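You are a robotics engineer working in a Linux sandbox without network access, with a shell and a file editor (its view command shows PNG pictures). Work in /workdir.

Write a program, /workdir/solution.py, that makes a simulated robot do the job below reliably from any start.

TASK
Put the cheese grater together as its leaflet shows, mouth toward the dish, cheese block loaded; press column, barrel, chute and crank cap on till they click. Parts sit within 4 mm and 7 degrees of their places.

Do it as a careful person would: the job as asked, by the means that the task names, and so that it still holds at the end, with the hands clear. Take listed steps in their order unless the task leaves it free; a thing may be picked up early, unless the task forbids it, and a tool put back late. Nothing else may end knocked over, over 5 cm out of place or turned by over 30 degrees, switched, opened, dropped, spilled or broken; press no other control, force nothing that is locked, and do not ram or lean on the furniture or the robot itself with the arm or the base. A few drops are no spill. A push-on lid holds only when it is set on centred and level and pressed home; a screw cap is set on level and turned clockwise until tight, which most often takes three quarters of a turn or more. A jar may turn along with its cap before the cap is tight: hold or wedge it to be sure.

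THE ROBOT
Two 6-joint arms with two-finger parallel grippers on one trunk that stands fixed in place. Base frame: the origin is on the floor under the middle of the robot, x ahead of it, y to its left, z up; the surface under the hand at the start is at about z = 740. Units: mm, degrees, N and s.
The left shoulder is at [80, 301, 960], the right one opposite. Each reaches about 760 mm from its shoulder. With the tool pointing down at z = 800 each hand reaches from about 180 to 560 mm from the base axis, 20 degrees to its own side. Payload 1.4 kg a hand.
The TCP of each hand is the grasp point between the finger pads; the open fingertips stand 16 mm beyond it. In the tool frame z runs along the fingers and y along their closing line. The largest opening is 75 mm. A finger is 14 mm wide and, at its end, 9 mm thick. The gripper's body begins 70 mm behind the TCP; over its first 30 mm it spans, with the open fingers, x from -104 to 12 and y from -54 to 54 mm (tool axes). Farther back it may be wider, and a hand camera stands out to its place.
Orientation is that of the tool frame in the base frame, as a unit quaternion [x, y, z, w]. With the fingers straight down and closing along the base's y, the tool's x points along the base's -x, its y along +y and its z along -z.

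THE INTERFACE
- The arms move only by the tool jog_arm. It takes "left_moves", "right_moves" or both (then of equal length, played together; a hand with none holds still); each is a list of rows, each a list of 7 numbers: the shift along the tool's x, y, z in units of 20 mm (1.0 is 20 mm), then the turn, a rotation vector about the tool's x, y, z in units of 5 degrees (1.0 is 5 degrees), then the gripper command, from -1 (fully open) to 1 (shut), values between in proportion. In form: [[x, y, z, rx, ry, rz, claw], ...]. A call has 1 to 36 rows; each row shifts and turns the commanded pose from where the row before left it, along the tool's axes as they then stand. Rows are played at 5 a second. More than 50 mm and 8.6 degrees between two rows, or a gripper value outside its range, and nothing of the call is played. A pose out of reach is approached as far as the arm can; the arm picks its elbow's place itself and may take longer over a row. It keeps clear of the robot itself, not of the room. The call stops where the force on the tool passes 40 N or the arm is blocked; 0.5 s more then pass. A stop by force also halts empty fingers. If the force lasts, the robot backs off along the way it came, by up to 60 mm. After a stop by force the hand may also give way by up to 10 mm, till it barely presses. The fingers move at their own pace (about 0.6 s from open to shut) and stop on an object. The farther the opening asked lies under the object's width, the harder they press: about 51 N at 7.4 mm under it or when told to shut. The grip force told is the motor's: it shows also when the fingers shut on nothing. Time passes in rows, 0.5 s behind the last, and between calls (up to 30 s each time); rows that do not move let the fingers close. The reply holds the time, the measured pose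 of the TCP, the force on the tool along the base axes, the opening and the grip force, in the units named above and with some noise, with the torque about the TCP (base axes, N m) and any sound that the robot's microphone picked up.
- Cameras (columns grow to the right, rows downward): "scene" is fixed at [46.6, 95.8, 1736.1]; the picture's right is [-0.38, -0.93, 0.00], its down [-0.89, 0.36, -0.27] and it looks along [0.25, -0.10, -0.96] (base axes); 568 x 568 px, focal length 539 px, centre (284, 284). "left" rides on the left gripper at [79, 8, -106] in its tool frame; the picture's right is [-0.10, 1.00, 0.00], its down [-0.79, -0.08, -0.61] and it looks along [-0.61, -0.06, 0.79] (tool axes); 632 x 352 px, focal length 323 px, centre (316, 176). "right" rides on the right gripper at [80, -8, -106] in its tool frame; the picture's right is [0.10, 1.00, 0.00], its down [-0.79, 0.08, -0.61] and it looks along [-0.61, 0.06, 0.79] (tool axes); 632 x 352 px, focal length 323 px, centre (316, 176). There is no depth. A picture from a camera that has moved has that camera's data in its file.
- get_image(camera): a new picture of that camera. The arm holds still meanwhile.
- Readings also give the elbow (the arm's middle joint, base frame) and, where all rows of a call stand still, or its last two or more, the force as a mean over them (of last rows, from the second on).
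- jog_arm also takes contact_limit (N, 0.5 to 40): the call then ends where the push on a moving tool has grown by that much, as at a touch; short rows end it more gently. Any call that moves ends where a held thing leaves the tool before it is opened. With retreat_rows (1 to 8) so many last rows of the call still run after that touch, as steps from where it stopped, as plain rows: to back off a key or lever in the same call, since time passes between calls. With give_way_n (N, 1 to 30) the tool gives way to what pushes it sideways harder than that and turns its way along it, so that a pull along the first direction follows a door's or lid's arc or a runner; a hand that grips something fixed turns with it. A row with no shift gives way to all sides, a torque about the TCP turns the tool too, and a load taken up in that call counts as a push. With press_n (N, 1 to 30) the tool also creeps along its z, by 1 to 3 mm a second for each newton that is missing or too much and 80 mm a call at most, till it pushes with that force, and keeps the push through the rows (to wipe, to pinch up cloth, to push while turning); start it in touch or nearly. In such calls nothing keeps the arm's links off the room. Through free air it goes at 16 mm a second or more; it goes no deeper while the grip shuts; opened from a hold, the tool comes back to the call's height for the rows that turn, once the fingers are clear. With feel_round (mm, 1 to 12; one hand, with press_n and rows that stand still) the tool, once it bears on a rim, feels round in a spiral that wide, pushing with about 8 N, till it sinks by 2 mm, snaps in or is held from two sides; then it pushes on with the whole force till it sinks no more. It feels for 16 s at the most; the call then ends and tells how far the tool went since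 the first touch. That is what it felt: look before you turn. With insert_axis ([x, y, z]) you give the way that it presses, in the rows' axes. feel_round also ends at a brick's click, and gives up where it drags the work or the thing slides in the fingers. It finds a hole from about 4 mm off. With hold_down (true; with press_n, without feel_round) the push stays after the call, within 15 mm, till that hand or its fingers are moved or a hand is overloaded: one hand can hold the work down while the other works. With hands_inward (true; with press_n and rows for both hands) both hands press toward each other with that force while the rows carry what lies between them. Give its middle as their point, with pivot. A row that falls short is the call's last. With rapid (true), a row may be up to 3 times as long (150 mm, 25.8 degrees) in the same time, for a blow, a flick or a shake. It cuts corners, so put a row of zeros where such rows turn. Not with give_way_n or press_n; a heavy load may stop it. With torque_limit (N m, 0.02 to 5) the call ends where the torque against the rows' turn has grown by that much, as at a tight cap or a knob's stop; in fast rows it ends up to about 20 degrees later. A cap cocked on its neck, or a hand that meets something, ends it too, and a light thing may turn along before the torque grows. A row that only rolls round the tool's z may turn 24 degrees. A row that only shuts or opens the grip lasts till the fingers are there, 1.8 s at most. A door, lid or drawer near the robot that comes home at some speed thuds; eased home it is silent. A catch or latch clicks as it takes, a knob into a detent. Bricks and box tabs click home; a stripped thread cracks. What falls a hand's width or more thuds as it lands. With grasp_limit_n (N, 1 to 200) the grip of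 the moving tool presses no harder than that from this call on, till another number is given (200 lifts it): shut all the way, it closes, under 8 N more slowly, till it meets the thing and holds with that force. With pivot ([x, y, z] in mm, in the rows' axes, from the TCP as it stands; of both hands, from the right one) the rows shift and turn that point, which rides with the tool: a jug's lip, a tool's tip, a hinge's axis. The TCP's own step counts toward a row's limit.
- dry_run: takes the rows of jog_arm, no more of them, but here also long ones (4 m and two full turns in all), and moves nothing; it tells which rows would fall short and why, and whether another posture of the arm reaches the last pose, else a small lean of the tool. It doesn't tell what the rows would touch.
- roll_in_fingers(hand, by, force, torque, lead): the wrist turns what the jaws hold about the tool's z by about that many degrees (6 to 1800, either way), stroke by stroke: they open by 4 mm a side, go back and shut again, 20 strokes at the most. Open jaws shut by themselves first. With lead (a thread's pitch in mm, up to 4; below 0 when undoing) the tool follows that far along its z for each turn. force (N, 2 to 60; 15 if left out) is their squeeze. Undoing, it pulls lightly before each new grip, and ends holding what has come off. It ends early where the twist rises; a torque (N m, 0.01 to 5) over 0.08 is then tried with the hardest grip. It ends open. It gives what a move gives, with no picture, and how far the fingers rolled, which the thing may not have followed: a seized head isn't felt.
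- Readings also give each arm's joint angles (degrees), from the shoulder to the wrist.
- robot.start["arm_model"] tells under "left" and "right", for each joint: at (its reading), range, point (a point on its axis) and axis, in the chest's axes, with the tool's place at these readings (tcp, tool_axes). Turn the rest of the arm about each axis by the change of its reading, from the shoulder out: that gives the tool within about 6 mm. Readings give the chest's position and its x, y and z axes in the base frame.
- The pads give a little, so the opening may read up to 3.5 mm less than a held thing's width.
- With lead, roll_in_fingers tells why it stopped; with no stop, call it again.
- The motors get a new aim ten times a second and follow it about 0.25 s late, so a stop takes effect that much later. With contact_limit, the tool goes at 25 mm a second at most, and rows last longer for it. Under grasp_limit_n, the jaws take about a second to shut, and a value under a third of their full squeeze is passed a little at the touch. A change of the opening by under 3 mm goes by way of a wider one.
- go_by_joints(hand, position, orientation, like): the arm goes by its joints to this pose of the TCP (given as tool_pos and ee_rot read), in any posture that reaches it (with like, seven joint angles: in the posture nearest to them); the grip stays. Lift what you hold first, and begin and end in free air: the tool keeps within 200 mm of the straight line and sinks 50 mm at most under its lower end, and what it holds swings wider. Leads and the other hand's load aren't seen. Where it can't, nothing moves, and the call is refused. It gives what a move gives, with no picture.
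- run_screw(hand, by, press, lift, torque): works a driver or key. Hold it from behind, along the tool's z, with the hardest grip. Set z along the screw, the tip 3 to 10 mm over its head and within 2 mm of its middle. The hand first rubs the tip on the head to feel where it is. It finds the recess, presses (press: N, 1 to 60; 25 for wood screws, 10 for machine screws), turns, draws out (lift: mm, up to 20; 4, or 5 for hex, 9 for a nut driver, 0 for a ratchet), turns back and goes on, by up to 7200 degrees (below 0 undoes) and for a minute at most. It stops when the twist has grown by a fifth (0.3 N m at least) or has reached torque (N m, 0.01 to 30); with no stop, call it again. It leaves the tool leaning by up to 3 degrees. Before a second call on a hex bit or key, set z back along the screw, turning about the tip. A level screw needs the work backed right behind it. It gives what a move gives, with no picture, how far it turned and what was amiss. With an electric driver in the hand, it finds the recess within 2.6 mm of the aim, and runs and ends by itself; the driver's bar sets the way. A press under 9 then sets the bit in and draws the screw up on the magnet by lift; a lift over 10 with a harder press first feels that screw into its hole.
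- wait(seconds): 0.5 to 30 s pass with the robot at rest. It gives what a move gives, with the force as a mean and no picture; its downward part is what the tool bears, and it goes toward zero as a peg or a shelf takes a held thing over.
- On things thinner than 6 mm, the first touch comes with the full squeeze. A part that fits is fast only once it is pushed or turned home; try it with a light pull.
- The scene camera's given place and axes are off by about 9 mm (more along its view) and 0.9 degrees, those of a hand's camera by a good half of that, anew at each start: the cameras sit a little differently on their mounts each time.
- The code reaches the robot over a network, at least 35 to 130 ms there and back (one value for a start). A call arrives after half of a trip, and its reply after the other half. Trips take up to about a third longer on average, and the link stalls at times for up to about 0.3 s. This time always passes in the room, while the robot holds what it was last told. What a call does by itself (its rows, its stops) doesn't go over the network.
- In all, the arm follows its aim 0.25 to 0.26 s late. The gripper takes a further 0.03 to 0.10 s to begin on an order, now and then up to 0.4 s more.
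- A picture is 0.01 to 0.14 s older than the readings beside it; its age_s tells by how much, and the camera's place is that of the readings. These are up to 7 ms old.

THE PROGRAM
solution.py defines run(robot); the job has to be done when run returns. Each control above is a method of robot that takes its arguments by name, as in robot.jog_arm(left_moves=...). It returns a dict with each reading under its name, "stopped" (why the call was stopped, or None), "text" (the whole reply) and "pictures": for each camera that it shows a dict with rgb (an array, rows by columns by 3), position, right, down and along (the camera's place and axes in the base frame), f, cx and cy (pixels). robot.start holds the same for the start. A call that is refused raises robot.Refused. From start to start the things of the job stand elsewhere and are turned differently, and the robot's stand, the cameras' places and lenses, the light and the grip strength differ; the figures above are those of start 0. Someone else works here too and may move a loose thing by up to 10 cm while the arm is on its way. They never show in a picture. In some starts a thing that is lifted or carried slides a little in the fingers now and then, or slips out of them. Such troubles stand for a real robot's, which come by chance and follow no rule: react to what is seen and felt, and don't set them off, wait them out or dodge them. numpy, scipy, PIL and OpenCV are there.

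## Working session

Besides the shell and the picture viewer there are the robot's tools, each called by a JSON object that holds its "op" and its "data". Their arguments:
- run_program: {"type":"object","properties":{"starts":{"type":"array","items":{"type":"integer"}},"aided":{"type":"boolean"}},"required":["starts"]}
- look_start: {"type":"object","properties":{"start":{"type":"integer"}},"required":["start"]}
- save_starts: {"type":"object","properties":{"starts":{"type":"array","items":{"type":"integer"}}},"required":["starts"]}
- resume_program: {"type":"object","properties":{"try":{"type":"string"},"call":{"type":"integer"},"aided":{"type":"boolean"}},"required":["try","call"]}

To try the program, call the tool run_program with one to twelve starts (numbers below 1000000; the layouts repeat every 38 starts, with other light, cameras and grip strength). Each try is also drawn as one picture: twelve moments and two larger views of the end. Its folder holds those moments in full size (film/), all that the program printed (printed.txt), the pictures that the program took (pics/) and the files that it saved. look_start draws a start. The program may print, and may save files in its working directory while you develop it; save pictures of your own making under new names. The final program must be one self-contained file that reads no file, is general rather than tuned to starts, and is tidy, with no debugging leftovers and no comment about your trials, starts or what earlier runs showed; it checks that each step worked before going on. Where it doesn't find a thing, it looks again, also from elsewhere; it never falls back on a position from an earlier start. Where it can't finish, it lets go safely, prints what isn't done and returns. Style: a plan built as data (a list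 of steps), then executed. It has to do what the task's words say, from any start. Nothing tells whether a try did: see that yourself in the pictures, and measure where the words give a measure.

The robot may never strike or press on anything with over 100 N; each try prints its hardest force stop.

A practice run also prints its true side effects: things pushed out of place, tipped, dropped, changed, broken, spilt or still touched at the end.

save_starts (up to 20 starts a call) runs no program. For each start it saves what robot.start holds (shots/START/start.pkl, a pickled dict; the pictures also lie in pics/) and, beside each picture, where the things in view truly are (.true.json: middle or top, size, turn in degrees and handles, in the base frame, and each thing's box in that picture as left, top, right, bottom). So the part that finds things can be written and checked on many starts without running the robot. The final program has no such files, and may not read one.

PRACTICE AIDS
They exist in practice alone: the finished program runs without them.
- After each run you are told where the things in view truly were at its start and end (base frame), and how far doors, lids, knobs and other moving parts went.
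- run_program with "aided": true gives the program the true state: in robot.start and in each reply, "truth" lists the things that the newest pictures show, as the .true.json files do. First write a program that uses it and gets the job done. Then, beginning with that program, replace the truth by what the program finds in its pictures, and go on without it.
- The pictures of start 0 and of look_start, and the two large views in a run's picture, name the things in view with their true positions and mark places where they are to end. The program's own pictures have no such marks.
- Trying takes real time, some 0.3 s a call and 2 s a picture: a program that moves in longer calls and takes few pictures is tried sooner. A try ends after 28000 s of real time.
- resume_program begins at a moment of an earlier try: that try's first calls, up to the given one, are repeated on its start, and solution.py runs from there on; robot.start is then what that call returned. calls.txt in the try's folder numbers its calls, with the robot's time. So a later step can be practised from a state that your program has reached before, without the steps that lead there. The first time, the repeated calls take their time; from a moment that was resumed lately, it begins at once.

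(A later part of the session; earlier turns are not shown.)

```bash
cd /workdir; cat src/m_fitting.py src/z_main.py dev/main.py
```

```text
# ---------------------------------------------------------------- putting the parts together

class Joining:
    """A held part on its way to its seat."""

    def __init__(self, seat, at, hand, base):
        self.seat, self.at, self.hand, self.part, self.base = seat, at, hand, hand.held, base
        self.way = seat.way * (base.world() @ at)[:3, 2]

    def tool(self, short, twist=0.0):
        turned = pose(self.seat.tip) @ spin(Z, twist) @ pose(-np.array(self.seat.tip))
        return self.base.world() @ self.at @ shift(z=-self.seat.way * short) @ turned @ inv(self.part.local)

    def short(self):
        """How far the part still has to go, allowing for the arm's bending."""
        there = apply(inv(self.base.world() @ self.at) @ self.part.world(), self.seat.tip)
        return self.seat.way * (self.seat.tip[2] - there[2]) - BENDING * min(self.hand.force @ self.way + 2, 0)


class Fitter(Handler):
    def fetch(self, seat):
        """Gets the part into a hand, held so that it can go on its seat."""
        part, base = self.parts[seat.part], self.parts[seat.base]
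        for _ in range(4):
            for needed in (base, part):
                self.locate(needed)
            if seat.part == "drum":
                self.read_square()
            goals = base.world() @ seat.variants() @ shift(z=-seat.way * seat.left)
            move = self.choose(part, goals, -seat.way * goals[0, :3, 2] * (seat.depth - seat.left + 25), seat.costs())
            self.pick(part, move)
            if move.stop is None:
                return move
            self.set_down(part, move, move.stop)
        raise Setback(f"the {part.name} could not be taken the right way")

    def push(self, hand, way, newtons, remaining):
        """Presses on till something clicks, the hand gets no farther, or no way remains."""
        for _ in range(10):
            before = remaining()
            if before < 0 or "snap" in self.heard:
                break
            self.press(hand, way, newtons, rows=int(np.clip(before / 2, 4, 8)))
            LOG("push", self, newtons, round(remaining(), 1), hand.force)  # dev
            if remaining() > before - 1:
                break

    def engage(self, joining):
        """Lines the part up with its seat and starts it on its way in."""
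        hand, seat = joining.hand, joining.seat
        for _ in range(4):
            self.creep(hand, joining.tool(seat.depth + 8), 9)
            self.inspect(hand)
            self.creep(hand, joining.tool(seat.depth + 2.5))
            self.settle(hand, joining.tool(seat.depth + 2.5), 0.6, joining.way, apply(joining.part.local, seat.tip))
            self.push(hand, joining.way, min(seat.push, 4), lambda: joining.short() - seat.left)
            LOG("press", self, joining, "engage")  # dev
            if joining.short() > seat.depth - 2.5 and seat.push > 3:
                self.press(hand, joining.way, 6, rows=5, feel_round=3)
                LOG("press", self, joining, "feel")  # dev
            if joining.short() < seat.depth - 2.5:
                return
            self.relax(hand)
        raise Setback(f"the {seat.part} did not go in")

    def drive(self, joining):
        """Presses harder and harder till the part clicks."""
        for newtons in (8, 13, 19, 26):
            self.push(joining.hand, joining.way, newtons, lambda: joining.short() + 6)
            LOG("press", self, joining, newtons)  # dev

    def twist_on(self, joining):
        """Turns the crank to and fro under a light push till it takes the square."""
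        for twist in (0, 7, -7, 15, -15, 25, -25, 35, -35):
            if twist:
                self.glide(joining.hand, joining.tool(joining.short(), twist))
            self.push(joining.hand, joining.way, 5, lambda: joining.short() + 1)
            LOG("press", self, joining, f"twist {twist}")  # dev
            if joining.short() < 3:
                return

    def pinch(self, joining, backer):
        """Presses the cap on with both hands at once, so that the grater bears none of it."""
        hand, way, home = joining.hand, joining.way, backer.world()[:3, 3]

        def load():
            return (backer.force - hand.force) @ way / 2

        def close_in(step):
            yielded = (backer.world()[:3, 3] - home) @ way + BENDING * max(load() - 2, 0) - 0.5
            lead = np.clip(0.6 * yielded, -1.2, 1.2)
            self.jog({hand: [pose(way * (step - lead)) @ hand.reading], backer: [pose(-way * (step + lead)) @ backer.reading]})
            LOG("pinch", self, round(load(), 1), round(yielded, 1), round(joining.short(), 1), hand.force, backer.force)  # dev

        for _ in range(20):
            if "snap" in self.heard or load() > joining.seat.push:
                break
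            close_in(1.2)
        for _ in range(10):
            if load() < 3:
                break
            close_in(-1.5)

    def fit(self, seat):
        move = self.fetch(seat)
        hand, part, base = move.hand, self.parts[seat.part], self.parts[seat.base]
        joining = Joining(seat, seat.variants()[move.goal], hand, base)
        self.go(hand, joining.tool(seat.depth + 25))
        self.inspect(hand)
        backer = self.back_drum([self.other(hand)]) if seat.base == "drum" else None
        self.heard = ""
        self.engage(joining)
        if seat.part == "crank":
            self.twist_on(joining)
        elif seat.part == "cap":
            self.pinch(joining, backer)
        elif seat.push > 10:
            self.drive(joining)
        self.relax(hand)
        LOG("press", self, joining, "relaxed")  # dev
        part.put(base, joining.at @ shift(z=-seat.way * joining.short()), spread(1, 1, 3, 1.5, 1.5, 3))
        self.release(move)
        self.withdraw(hand)
        if seat.part == "drum":
            self.look(hand)
            backer = self.back_drum(self.hands)
        if backer:
            self.withdraw(backer)
        self.loosen()
        self.look(backer if seat.part == "drum" else hand)
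        LOG("seated", self, part, joining.at)  # dev
        if seat.part == "drum":
            self.read_square()

    def loosen(self):
        """Allows for what a push may have done to the parts that are together."""
        for part in self.scene.known():
            if part.name == "foot":
                self.belief.forget(part.slot, spread(0.7, 0.7, 0, 0, 0, 0.4), 1.0)
            elif isinstance(part.bearer, Part):
                self.belief.forget(part.slot, spread(0.5, 0.5, 0.5, 0.5, 0.5, 0.5), 1.0)

    def back_drum(self, hands):
        """Sets two fingertips against the drum's flange, pushes it home and stays there."""
        drum, barrel, grasps = self.parts["drum"], self.parts["barrel"], self.grasps["flange"]
        axis = barrel.world()[:3, 0]

        def flange():
            return pose(drum.world()[:3, 3], (barrel.world() @ spin(Y, 90))[:3, :3])

        scores = np.array([grasps.rate(hand, self.space(hand=hand), flange()[None], -20 * axis)[0] for hand in hands])
        LOG("backing", self, scores.max(1))  # dev
        if scores.max() == -np.inf:
            raise Setback("no hand gets behind the drum")
        side, k = np.unravel_index(scores.argmax(), scores.shape)
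        hand = hands[side]
        self.set_gap(hand, 47)
        self.go(hand, pose(-20 * axis) @ flange() @ grasps.poses[k])
        self.look(hand)
        self.creep(hand, flange() @ grasps.poses[k], 7)
        self.settle(hand, flange() @ grasps.poses[k], 0.9, axis)
        limit = hand.world()[:3, 3] @ axis + (barrel.world()[:3, 3] - drum.world()[:3, 3]) @ axis - DRUM_HOME + 9
        self.heard = ""
        self.push(hand, axis, 3, lambda: limit - hand.world()[:3, 3] @ axis)
        self.relax(hand)
        drum.local[0, 3] = -DRUM_HOME
        self.belief.forget(drum.slot, spread(0.5, 0.5, 2, 0.5, 0.5, 0), 1.0)
        return hand
# ---------------------------------------------------------------- the job

@dataclass
class Seat:
    """Where a part goes on its base, and how."""
    part: str
    base: str
    at: np.ndarray
    period: float
    depth: float
    push: float
    way: int = -1
    left: float = 0
    tip: tuple = (0, 0, 0)
    play: tuple = (0,)

    def variants(self):
        return self.at @ spin(Z, grid(np.arange(0, 360, self.period), self.play).sum(1))

    def costs(self):
        return 0.6 * np.abs(grid(np.arange(0, 360, self.period), self.play)[:, 1])


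BENDING, DRUM_HOME = 0.17, 41.4
SQUEEZE = {"cheese": 15, "dish": 20}
PLAN = [
    Seat("dish", "foot", shift(-35.5, 0, 13.1), 30, 5, 4),
    Seat("column", "foot", shift(45, 0, 17.6), 90, 19, 28),
    Seat("barrel", "foot", shift(41, 0, 71.6), 360, 15, 28),
    Seat("drum", "barrel", shift(-41.4, 0, 48) @ spin(Y, 90), 90, 60, 3, 1, 9, (0, 0, 68), (0, 5, -5, 12, -12, 25, -25)),
    Seat("crank", "drum", shift(25.2, 0, 76.3), 360, 20, 5, tip=(-25.2, 0, 0)),
    Seat("cap", "drum", shift(z=87), 30, 9, 22),
    Seat("chute", "barrel", shift(4, 0, 76), 180, 10, 28),
    Seat("cheese", "chute", shift(z=22), 180, 21, 4),
    Seat("pusher", "chute", shift(z=33), 180, 10, 4),
]


def run(robot):
    fitter = Fitter(robot)
    fitter.survey()
    for seat in PLAN:
        fitter.fit(seat)
def run(robot):
    robot=Counting(robot)
    try:
        f=RESTORE(robot,BLOB); d=f.parts['drum']; d.put(f.parts['barrel'],PLAN[3].at@shift(z=-5),spread(1,1,3,1,1,1)); f.look(f.hands[0]); LOG('seated',f,d,PLAN[3].at)
        h=f.back_drum(f.hands); f.withdraw(h); f.loosen(); f.look(h); LOG('seated',f,d,PLAN[3].at); f.read_square()
        for seat in PLAN[4:]:
            CHECKPOINT(f,seat.part); f.fit(seat)
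        CHECKPOINT(f,'end')
    except Exception: P(traceback.format_exc()); print(traceback.format_exc()[-200:])
```

```bash
cd /workdir; cat src/i_driver.py src/j_cell.py src/k_planner.py src/l_skills.py
```

```text
# ---------------------------------------------------------------- moving the arms

class Setback(Exception):
    """Something did not go as planned; the step may be tried again."""


class Hand(Linkage):
    def __init__(self, belief, name, start):
        super().__init__(belief, SIDES[name])
        self.name, self.claw, self.held = name, -1.0, None
        self.read(start)
        picture = start["pictures"][name]
        given = pose(picture["position"], Rotation.from_matrix(np.c_[picture["right"], picture["down"], picture["along"]]).as_matrix())
        self.camera = Body(belief)
        self.camera.put(self, inv(self.reading) @ given, spread(3, 3, 7, 0.3, 0.3, 0.3))

    def read(self, reply):
        self.reading = pose(reply[self.name + "_tool_pos"], Rotation.from_quat(reply[self.name + "_ee_rot"]).as_matrix())
        self.gap = max(reply[self.name + "_finger_gap"], 0.0)
        self.force = np.array(reply[self.name + "_contact_force"])
        q = joints_for(self.side, self.reading)
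        self.moved_to(q if np.isfinite(q).all() else np.delete(reply[self.name + "_joint angles"], 2))

    def load_balls(self):
        """The balls of the fingers and of what they hold."""
        load = [carried(self.held.local, self.held.shape.balls)] if self.held else []
        return np.vstack([finger_balls(self.gap), *load])

    def balls(self):
        return arm_balls(self.frames, self.load_balls())


class Driver:
    """Plays paths on the robot and keeps the readings up to date."""

    ROW = np.array([20.0, 20, 20, 5, 5, 5])

    def __init__(self, robot, belief):
        self.robot, self.heard = robot, ""
        self.hands = [Hand(belief, name, robot.start) for name in SIDES]

    def other(self, hand):
        return self.hands[hand is self.hands[0]]

    def jog(self, paths, still=0, **options):
        """Takes each hand through its list of readings; tells why the call was stopped, if it was."""
        rows = {}
        for hand, path in paths.items():
            path = [hand.reading, *path]
            path += path[-1:] * still
            rows[hand.name + "_moves"] = [[*map(float, to_step(inv(a) @ b) / self.ROW), hand.claw] for a, b in zip(path, path[1:])]
        for first in range(0, len(path) - 1, 36):
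            reply = self.robot.jog_arm(**{name: moves[first:first + 36] for name, moves in rows.items()}, **options)
            for hand in self.hands:
                hand.read(reply)
            self.heard += " ".join(line for line in reply["text"].splitlines() if line.startswith("heard"))
            LOG("jog", self, rows, options, reply)  # dev
            if reply["stopped"]:
                return reply["stopped"]

    def set_gap(self, hand, gap, **options):
        claw = float(np.clip(1 - 2 * gap / OPEN, -1, 1))
        if claw != hand.claw:
            hand.claw = claw
            self.jog({hand: []}, still=3, **options)

    def follow(self, hand, route):
        """Goes through joint angles in free air, easing in and out."""
        line = np.vstack([joint_line(a, b, 0.3) for a, b in zip(route, route[1:])])
        readings = linkage(hand.side, line)[-1]
        distances, angles = apart(readings[:-1], readings[1:])
        along = np.r_[0, np.cumsum(np.maximum(distances / (26 if hand.held else 36), angles / 6.5))]
        rows, at = [], 0.0
        while at < along[-1]:
            at += min(1, 0.35 + 0.5 * at, 0.2 + 0.4 * (along[-1] - at))
            rows.append(readings[min(np.searchsorted(along, at), len(along) - 1)])
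        if self.jog({hand: rows}, still=1):
            raise Setback(f"the {hand.name} arm was stopped on its way")

    def glide(self, hand, target, pace=10.0, **options):
        """Goes straight to a true pose of the TCP, `pace` mm a row."""
        step = to_step(inv(hand.world()) @ target)
        count = int(max(norm(step[:3]) / pace, norm(step[3:]) / 3)) + 1
        return self.jog({hand: hand.reading @ from_step(np.outer(np.arange(1, count + 1) / count, step))}, **options)

    def settle(self, hand, target, within, way, point=np.zeros(3)):
        """Nudges the hand against the joints' friction till this point of the tool is in line with a true pose."""
        for tries in range(12):
            miss = apply(target, point) - apply(hand.world(), point)
            worst = max(norm(np.cross(miss, way)), 0.5 * abs(miss @ way), 0.7 * apart(hand.world(), target)[1])
            if worst < within * (1 + 0.05 * tries):
                break
            if self.glide(hand, hand.world() @ from_step(0.65 * to_step(inv(hand.world()) @ target))):
                raise Setback(f"the {hand.name} hand met something")

    def creep(self, hand, target, pace=6.0):
        """Goes straight to a true pose in short calls, each of which makes up for the last one's error."""
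        start = hand.world()
        step = to_step(inv(start) @ target)
        count = int(norm(step[:3]) / pace) + 1
        for k in range(1, count + 1):
            station = start @ from_step(step * k / count)
            stopped = self.glide(hand, station)
            if stopped or hand.force @ unit(start[:3, 3] - target[:3, 3]) > 15 and apart(hand.world(), station)[0] > 4:
                raise Setback(f"the {hand.name} hand met something")

    def press(self, hand, direction, newtons, rows=8, **options):
        axis = hand.world()[:3, :3].T @ direction
        return self.jog({hand: []}, still=rows, press_n=newtons, insert_axis=[float(v) for v in axis], **options)

    def relax(self, hand):
        """Lets the hand give way till it hardly presses."""
        self.jog({hand: []}, still=6, give_way_n=1.5)

    def picture(self, hand):
        self.jog({hand: []}, still=1)
        picture = self.robot.get_image(camera=hand.name)["pictures"][hand.name]
        return View(picture["rgb"], picture["f"], (picture["cx"] - 0.5, picture["cy"] - 0.5))
# ---------------------------------------------------------------- looking and travelling

SURVEY = (("right", 350, -200), ("right", 520, -130), ("right", 560, 50), ("right", 330, 40),
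          ("left", 330, 330), ("left", 520, 330), ("left", 600, 200), ("left", 430, 150), ("left", 290, 170))
REST = np.array([0.0, -25, 102, 78, 90, 0])


class Cell(Driver):
    """The robot, with what it knows of its surroundings."""

    def __init__(self, robot):
        self.scene, self.room, self.rng = Scene(), Room(), np.random.default_rng(0)
        self.parts, self.belief, self.surveyed = self.scene.parts, self.scene.belief, False
        super().__init__(robot, self.belief)

    def space(self, without=(), hand=None):
        """What is to be kept clear of: the room, the parts that are not in a hand, and the arm beside this one."""
        placed = [(part.shape, part.world()) for part in self.scene.known() if part not in without and part.bearer not in self.hands]
        if not self.surveyed:
            placed.append((CLUTTER, HERE))
        return Space(self.room, placed, self.other(hand).balls() if hand else None)

    def travel(self, hand, goal):
        """Goes through free air to these joint angles."""
        space, extra = self.space(hand=hand), hand.load_balls()
        route = find_route(lambda q: space.clearance(arm_balls(hand.frames_at(q), extra)), hand.q, goal, self.rng)
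        if route is None:
            raise Setback(f"no way was found for the {hand.name} arm")
        self.follow(hand, route)

    def go(self, hand, target):
        self.travel(hand, joints_for(hand.side, hand.reading_at(target)))

    def park(self, hand):
        if np.abs(hand.q - REST).max() > 5:
            self.travel(hand, REST)

    def look(self, hand, seek=()):
        view = self.picture(hand)
        view.block_fingers(inv(hand.camera.local), hand.gap)
        view.block_balls(carried(inv(hand.camera.world()), self.other(hand).balls()))
        matches = self.scene.study(view, hand.camera, seek)
        self.room.study(view, hand.camera.world())
        self.view = view
        LOG("look", self, hand, view, matches)  # dev
        return matches

    def find_fingers(self, hand):
        """Finds how the camera sits on the hand."""
        for gap in (OPEN, 30, 0):
            self.set_gap(hand, gap)
            match = best_match(self.picture(hand), finger_shape(hand.gap), *self.belief.doubt(hand.camera, hand), [])
            LOG("fingers", self, hand, match)  # dev
            if match and match.support > 0.45:
                self.belief.learn(hand.camera, hand, match.seen_at, *match.evidence())

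    def viewpoint(self, hand, point, distance, whim, side):
        """The joint angles from which the camera best sees a point from this side, in the upper half of its picture."""
        heading = np.degrees(np.arctan2(*(point - shoulder(hand.side))[1::-1]))
        yaw, tilt, lean = grid(np.arange(-90, 91, 15), np.arange(-20, 61, 10), (-25, 0, 25)).T
        eye = apply(hand.camera.local, distance * unit((0, -0.22, 1)))
        tools = pose(point) @ spin(Z, heading) @ spin(X, lean) @ spin(Y, -tilt) @ spin(Z, yaw) @ DOWN @ pose(-eye)
        joints = hand.joints_at(tools)
        askew = np.abs(tilt + 5) + np.abs(lean)
        if side is not None:
            askew = 0.2 * askew + 90 * norm(unit((tools @ hand.camera.local)[:, :3, 3] - point) - unit(side), axis=1)
        costs = askew + 0.3 * np.abs(yaw) + whim * self.rng.normal(size=len(yaw))
        usable = np.flatnonzero(leeway(joints) > 6)
        if len(usable):
            balls = arm_balls(hand.frames_at(joints[usable]), hand.load_balls())
            usable = usable[self.space(hand=hand).clearance(balls) > 15]
        return joints[usable[costs[usable].argmin()]] if len(usable) else None

    def look_at(self, hand, point, distance, whim=0, seek=(), side=None):
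        joints = self.viewpoint(hand, np.array(point, float), distance, whim, side)
        if joints is None:
            return {}
        self.travel(hand, joints)
        return self.look(hand, seek)

    def sweep(self, done, whim, seek=()):
        """Looks over the table, hand by hand, till `done` says that it is enough."""
        for name, x, y in SURVEY:
            if done():
                return
            hand = self.hands[name == "right"]
            self.park(self.other(hand))
            self.look_at(hand, np.r_[(x, y) + whim * self.rng.normal(size=2), TABLE], 370 - whim, whim, seek)

    def survey(self):
        def all_found():
            return all(part.known() and part.sightings > 1 for part in self.parts.values() if part.name != "hopper")

        for hand in self.hands:
            self.find_fingers(hand)
        self.sweep(lambda: False, 0)
        for whim in (20, 40):
            self.sweep(all_found, whim)
        self.surveyed = True
        if self.parts["hopper"].local is not None:
            self.room.mill = self.parts["hopper"].world()[1, 3] - 85
        places = [part.world()[:2, 3] for part in self.scene.known() if part.name != "hopper"]
        self.span = np.min(places, 0), np.max(places, 0)


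CLUTTER = Shape()
CLUTTER.prism([(300, 500, 0), (300, 500, 105)], standing(500, 0, 0))
CLUTTER.done()
# ---------------------------------------------------------------- choosing hands, grasps and stops

@dataclass
class Move:
    """One carry: which hand takes the part how, and to which of its goals or to which stop on the table."""
    hand: Hand
    grasp: np.ndarray
    width: float
    gap: float
    score: float
    goal: int = None
    stop: np.ndarray = None


class Planner(Cell):
    STOP_COST = 7.0

    def __init__(self, robot):
        super().__init__(robot)
        self.grasps = {name: Grasps(name, self.parts.get(name, self.parts["drum"]).shape) for name in GRIPS}

    def stops(self, part, space):
        """Sets of poses at spots on the table that are well apart from each other and from the other things."""
        turns = spin(Z, np.arange(0, 360, 20))
        rests, radius = turns[:5] if part.period == 1 else turns, norm(part.shape.corners[:, :2], axis=1).max()
        if part.name == "drum":
            lying = turns[:, None] @ part.shape.resting(spin(Y, 92.2)) @ spin(Z, (0, 90, 180, 270))
            rests, radius = np.vstack([rests, *lying]), 50
        spots = grid(*(np.arange(low, high + 1, 12) for low, high in zip(*self.span)), [TABLE + 8])
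        room = space.clearance(np.c_[spots, np.full(len(spots), radius)][:, None], table=False)
        room -= 0.01 * norm(spots[:, :2] - (400, 60), axis=1)
        while room.max() > 6:
            spot = spots[room.argmax()]
            room[norm(spots - spot, axis=1) < 42] = 0
            yield standing(*spot[:2], 0) @ rests

    def choose(self, part, goals, away, costs=0.0):
        """The first carry on the best way of the part to one of these poses, if need be by way of the table."""
        grasps, space = self.grasps[part.name], self.space([part])

        def rate(places, away):
            return np.hstack([grasps.rate(hand, space, places, away) for hand in self.hands])

        def weaker(a, b):
            return 0.8 * np.minimum(a, b) + 0.1 * (a + b)

        taking, ending = rate(part.world()[None], 45 * Z)[0], rate(goals, away) - np.reshape(costs, (-1, 1))
        enough = weaker(taking.max(), ending.max()) - self.STOP_COST - 2
        scores = weaker(taking, ending.max(0))
        stops, stopping = [HERE], np.full((1, len(scores)), -np.inf)
        onward = stopping
        for places in self.stops(part, space):
            if scores.max() >= enough - len(stops) / 400:
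                break
            stops, stopping, worth = [*stops, *places], np.vstack([stopping, rate(places, 45 * Z)]), ending.max(0)
            for _ in range(2):
                onward = weaker(stopping, weaker(stopping, worth).max(1, keepdims=True)) - self.STOP_COST
                worth = np.maximum(worth, onward.max(0))
            scores = weaker(taking, worth)
        best = scores.argmax()
        LOG("choose", self, part, taking, ending, stops, scores)  # dev
        if scores[best] == -np.inf:
            raise Setback(f"no grasp takes the {part.name} to its place")
        side, k = divmod(best, len(grasps.poses))
        move = Move(self.hands[side], grasps.poses[k], grasps.widths[k], grasps.gaps[k], scores[best])
        if ending[:, best].max() >= onward[:, best].max():
            move.goal = ending[:, best].argmax()
        else:
            move.stop = stops[onward[:, best].argmax()]
        return move
# ---------------------------------------------------------------- handling the parts

class Handler(Planner):
    def locate(self, part):
        """Searches for a part that is not where it was."""
        for whim in (0, 20, 40):
            self.sweep(part.known, whim)
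        if not part.known():
            raise Setback(f"the {part.name} was not found")

    def read_square(self):
        """Looks at the drum's shaft from close by, and turns the drum's frame to the flats of its square."""
        drum, scores = self.parts["drum"], []
        there = drum.world()
        point, axis = apply(there, 82 * Z), there[:3, 2]
        across = unit(np.cross(axis, Z + 0.3 * X))
        sides = [axis + spoke for spoke in spokes(3)] if axis[2] > 0.7 else [axis + 1.3 * Z + k * across for k in (-0.8, 0.8, 0)]
        hands = [hand for hand in self.hands if not hand.held and self.viewpoint(hand, point, 170, 0, sides[0]) is not None]
        for hand in sorted(hands, key=lambda hand: norm(point - shoulder(hand.side))):
            self.park(self.other(hand))
            self.set_gap(hand, OPEN)
            for side in sides:
                if "drum" in self.look_at(hand, point, 170, side=side):
                    scores.append(self.scene.square_scores(self.view, hand.camera))
                    LOG("square", self, ROLLS[scores[-1].argmax()], scores[-1].max())  # dev
            if np.sum(scores, 0).max() > 0.3:
                break
        if not scores or not drum.known():
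            raise Setback("the drum's shaft was not seen")
        drum.roll(ROLLS[np.sum(scores, 0).argmax()])
        drum.roll(90 * np.argmin((drum.world() @ spin(Z, (0, 90, 180, 270)))[:, 2, 0]))
        LOG("rolled", self, drum)  # dev

    def pick(self, part, move):
        hand, planned = move.hand, part.world()

        def tool(back):
            return part.world() @ move.grasp @ shift(z=-back)

        self.park(self.other(hand))
        self.set_gap(hand, move.gap)
        self.go(hand, tool(HOVER))
        for back, seek in ((24, [part.name] * (part.name != "drum")), (0, [])):
            if part.name not in self.look(hand, seek) or np.any(np.array(apart(planned, part.world())) > 12):
                self.glide(hand, hand.world() @ shift(z=-30))
                raise Setback(f"the {part.name} is not where it was")
            self.creep(hand, tool(back), 16 if back else 7)
            self.settle(hand, tool(back), 2.0 if back else 1.1, tool(0)[:3, 2])
        self.set_gap(hand, 0, grasp_limit_n=SQUEEZE.get(part.name, 200))
        if not -5 < hand.gap - move.width < 3:
            self.set_gap(hand, move.gap)
            self.glide(hand, hand.world() @ shift(z=-HOVER))
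            raise Setback(f"the {part.name} was not caught")
        held = inv(hand.world()) @ part.world()
        hand.held, hand.grip = part, hand.gap
        part.put(hand, shift(y=-(held @ move.grasp)[1, 3]) @ held, spread(1, 1, 1, 1.5, 1.5, 1.5))
        self.glide(hand, pose(45 * Z) @ hand.world())
        self.inspect(hand)

    def inspect(self, hand):
        """Looks at what the hand holds, and at what lies beyond."""
        part = hand.held
        for slide in (1.2, 5):
            into = adjoint(inv(part.local))
            self.belief.forget(part.slot, into @ spread(slide, 0.2, slide, 0.3, 2 * slide, 0.3) @ into.T, 1.0)
            if hand.gap > hand.grip - 2.5 and part.name in self.look(hand):
                return
        if hand.gap < hand.grip - 2.5:
            hand.held = part.bearer = part.local = None
            raise Setback(f"the {part.name} slipped from the fingers")
        raise Setback(f"the {part.name} is not seen in the fingers")

    def release(self, move):
        hand = move.hand
        self.set_gap(hand, min(move.gap, move.width + 16))
        hand.held = None

    def withdraw(self, hand):
        self.creep(hand, hand.world() @ shift(z=-HOVER), 19)

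    def set_down(self, part, move, there):
        hand = move.hand

        def tool(height):
            return pose(height * Z) @ there @ inv(part.local)

        self.go(hand, tool(45))
        self.inspect(hand)
        self.creep(hand, tool(5), 14)
        self.settle(hand, tool(4), 1.2, Z)
        self.press(hand, -Z, 3, rows=5)
        self.relax(hand)
        self.release(move)
        part.lay(there, 3, 3)
        self.withdraw(hand)
        self.look(hand, [part.name] * (part.name != "drum"))
```

{"op": "resume_program", "data": {"try": "013_start0", "call": 352, "aided": true}}

```text
start 0: the program ran to its end; ended at 686 s after 196 calls; force stops 0; side effects: g drum is still touched; g cap is still touched; picture: runs/015_start0/film.png
truly, at the start (base frame, mm): grater foot middle [272.0, 101.0, 758.0], turned -90.0 degrees; cheese dish middle [391.0, 176.0, 757.0], turned 102.0 degrees; grater drum middle [517.0, 74.0, 788.0], turned -111.0 degrees; grater crank middle [414.0, -1.0, 759.0], turned 148.0 degrees; cheese block middle [311.0, -155.0, 758.0], turned 77.0 degrees; cheese pusher middle [517.0, -130.0, 771.0], turned 15.0 degrees; grater column middle [254.0, 239.0, 774.0], turned 165.0 degrees; grater barrel middle [518.0, 299.0, 783.0], turned -96.0 degrees; crank cap middle [410.0, 351.0, 747.0], turned 65.0 degrees; feed chute middle [293.0, -88.0, 761.0], turned 164.0 degrees; cast iron pot middle [335.0, -485.0, 778.0], turned -90.0 degrees; mill hopper middle [365.0, -280.0, 770.0], turned 0.0 degrees; cross bar middle [530.0, -460.0, 751.0], turned -180.0 degrees; sieve disc middle [300.0, -665.0, 751.0], turned 90.0 degrees; mill paddle middle [435.0, -670.0, 786.0], turned 120.0 degrees; mill crank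 middle [535.0, -641.0, 760.0], turned -90.0 degrees
truly, at the end (base frame, mm): grater foot middle [272.0, 101.0, 758.0], turned -90.0 degrees; cheese dish middle [271.0, 136.0, 770.0], turned 75.0 degrees; grater drum middle [272.0, 53.0, 860.0], turned -179.0 degrees; grater crank middle [276.0, 7.0, 834.0], turned 32.0 degrees; cheese block middle [311.0, -155.0, 758.0], turned 77.0 degrees; cheese pusher middle [517.0, -130.0, 771.0], turned 15.0 degrees; grater column middle [272.0, 56.0, 793.0], turned 0.0 degrees; grater barrel middle [272.0, 60.0, 856.0], turned -89.0 degrees; crank cap middle [273.0, -10.0, 861.0], turned 1.0 degrees; feed chute middle [293.0, -88.0, 761.0], turned 164.0 degrees; mill hopper middle [365.0, -280.0, 770.0], turned 0.0 degrees; cheese grater leaflet middle [714.0, -17.0, 873.0], turned -90.0 degrees
nspect(hand)
    ~~~~~~~~~~~~^^^^^^
  File "solution.py", line 1463, in inspect
    raise Setback(f"the {part.name} is not seen in the fingers")
<run_path>.Setback: the cap is not seen in the fingers
```

```bash
cd /workdir; cat dev/lg.sh; W=230 dev/lg.sh 015 | head -150
```

```text
#!/bin/bash
# lg.sh run [from] [n]: log without jogs and held lines
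grep -v ' jog\|   held' runs/$1*/log.txt | sed 's/| miss \[\] lost \[\]//; s/lost \[\]//; s/\([a-z]*:0\?\.[0-9]*\)\/[0-9]*\/[0-9]*/\1/g; s/\.0\([], ]\)/\1/g; s/:0\./:./g' | cut -c1-${W:-210} | tail -n +${2:-1} | head -${3:-100}
[354 443s] LOOK l hopper:.78 drum:.83 chute:.57 barrel:.62 foot:.91 crank:.66 pusher:.81 column:.82 
[354 443s] SEATED drum [ 0.5 -0.1 -4.8  0.3  0.2  0. ] truth@354 [272, 58, 860] yaw 180 tilt 91 z [831, 889] | truth@354 [272, 60, 856] yaw -90 tilt 1 z [813, 900]
[354 443s] backing [31.6 -inf]
[358 449s] LOOK l hopper:.70 chute:.78 barrel:.79 pusher:.79 drum:.71 cheese:.68 foot:.88 crank:.78 dish:.48 
[366 457s] push 3 6.7 [0.7 4.8 1.8]
[367 458s] push 3 6.9 [-0.9  2.4  0.8]
[373 464s] LOOK l chute:.73 barrel:.73 hopper:.78 pusher:.80 drum:.82 cheese:.71 
[373 464s] SEATED drum [ 0.6 -0.   0.7  0.1  0.1  0. ] truth@373 [272, 53, 860] yaw -179 tilt 90 z [831, 890] | truth@373 [272, 60, 856] yaw -90 tilt 1 z [813, 900]
[377 471s] LOOK l chute:.79 crank:.76 barrel:.73 cheese:.76 
[380 474s] LOOK l chute:.79 foot:.86 crank:.72 barrel:.71 cheese:.81 pusher:.77 
[383 478s] LOOK l foot:.82 barrel:.74 drum:.68 crank:.67 chute:.63 hopper:.70 
[383 478s] square 11 0.22237062748892011
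[388 492s] LOOK r barrel:.71 drum:.60 dish:.64 column:.91 foot:.64 
[388 492s] square 5 0.17198989458238645
[391 496s] LOOK r barrel:.72 drum:.62 dish:.66 foot:.86 column:.88 crank:.71 cap:.83 
[391 496s] square 7 0.18931383961068776
[394 500s] LOOK r drum:.58 barrel:.74 foot:.86 crank:.74 column:.80 cap:.80 
[394 500s] square 7 0.26684632301440675
[394 500s] ROLLED [263.4  98.4 861. ] yaw 6 tilt 91 x [  7.2   0.8 -56.8] truth@394 [272, 53, 860] yaw -179 tilt 90 z [831, 890]
[394 500s] CHECKPOINT crank
[394 500s] CHOOSE crank [407.1  -2.4 739.9] yaw 148 tilt 0 truth@394 [414, -1, 759] yaw 148 tilt 0 z [740, 778] take 31 end 36 direct -inf stops 19 score 25
[398 507s] LOOK r crank:.81 
[402 511s] LOOK r crank:.78 
[410 518s] LOOK r crank:.71 
[413 521s] LOOK r crank:.66 pusher:.69 cheese:.71 chute:.67 
[424 533s] LOOK r pusher:.77 crank:.83 chute:.70 cheese:.69 
[424 533s] CHOOSE crank [403.2  58.4 740. ] yaw 120 tilt 0 truth@424 [410, 60, 759] yaw 119 tilt 0 z [740, 778] take 34 end 36 direct 32 stops 1 score 32
[428 538s] LOOK r crank:.91 chute:.85 
[433 542s] LOOK r crank:.88 
[441 550s] LOOK r crank:.74 foot:.87 chute:.84 
[444 558s] LOOK r foot:.91 dish:.62 barrel:.76 column:.92 crank:.76 cap:.81 
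[444 558s] backing [31.5]
[448 565s] LOOK l hopper:.72 chute:.81 pusher:.78 cheese:.63 barrel:.68 drum:.75 
[452 569s] push 3 8.5 [2.5 3.4 0.6]
[457 573s] LOOK r dish:.61 foot:.97 barrel:.66 column:.86 crank:.70 cap:.77 
[460 578s] push 4 16.1 [-2.2 -2.4  2.2]
[461 580s] push 4 8.4 [-1.1 -4.4  3.1]
[462 581s] push 4 4.1 [-1.4 -3.1  3.5]
[463 582s] push 4 0.2 [-2.2 -2.3  2.9]
[464 584s] push 4 -1.4 [-3.5 -7.8  6.3]
[464 584s] PRESS engage short -1.4 [ 0.7 -1.  -2.4  0.1  0.1 -0.5] F [-3.5 -7.8  6.3] 
[464 584s] PRESS twist 0 short -1.4 [ 0.7 -1.  -2.4  0.1  0.1 -0.5] F [-3.5 -7.8  6.3] 
[465 586s] PRESS relaxed short -1.6 [ 0.7 -1.  -2.6  0.3  0.  -0.4] F [-2.8 -7.9  5.2] 
[474 594s] LOOK r dish:.72 barrel:.82 column:.62 crank:.89 foot:.92 cap:.75 
[474 594s] SEATED crank [-0.2 -0.3 -2.4 -0.1  1.  -0.5] truth@474 [275, 9, 834] yaw 18 tilt 92 z [797, 872] | truth@474 [272, 55, 860] yaw -179 tilt 90 z [830, 890]
[474 594s] CHECKPOINT cap
[474 594s] CHOOSE cap [398.8 350.4 739.9] yaw 1 tilt 0 truth@474 [410, 351, 747] yaw 65 tilt 0 z [740, 755] take 34 end 37 direct -inf stops 6 score 27
[479 606s] LOOK l cap:.81 
[483 609s] LOOK l cap:.70 
[491 616s] LOOK l cap:.84 
[494 621s] LOOK l dish:.72 cap:.78 
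[509 636s] LOOK l foot:.64 dish:.76 cap:.85 
[509 636s] CHOOSE cap [402.2  56.7 740. ] yaw 80 tilt 0 truth@509 [409, 58, 747] yaw 145 tilt 0 z [740, 755] take 35 end 37 direct 34 stops 1 score 34
[514 647s] LOOK r foot:.85 chute:.86 cap:.82 
[519 651s] LOOK r foot:.83 cap:.86 
[528 659s] LOOK r foot:.80 chute:.85 cap:.89 column:.98 
[531 668s] LOOK r foot:.92 dish:.70 barrel:.80 crank:.77 column:.75 cap:.74 
[531 668s] backing [31.6]
[535 674s] LOOK l hopper:.73 chute:.74 pusher:.77 cheese:.60 barrel:.81 foot:.90 drum:.76 dish:.61 
[540 680s] push 3 9.9 [-0.3  3.3  1.2]
[546 685s] LOOK r dish:.67 foot:.92 column:.79 barrel:.73 crank:.77 
[548 686s] LOOK r dish:.70 foot:.93 column:.82 barrel:.74 crank:.76 
[548 686s] Traceback (most recent call last):
  File "solution.py", line 1785, in run
    CHECKPOINT(f,seat.part); f.fit(seat)
                             ~~~~~^^^^^^
  File "solution.py", line 1602, in fit
    self.engage(joining)
    ~~~~~~~~~~~^^^^^^^^^
  File "solution.py", line 1543, in engage
    self.inspect(hand)
    ~~~~~~~~~~~~^^^^^^
  File "solution.py", line 1463, in inspect
    raise Setback(f"the {part.name} is not seen in the fingers")
<run_path>.Setback: the cap is not seen in the fingers
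```

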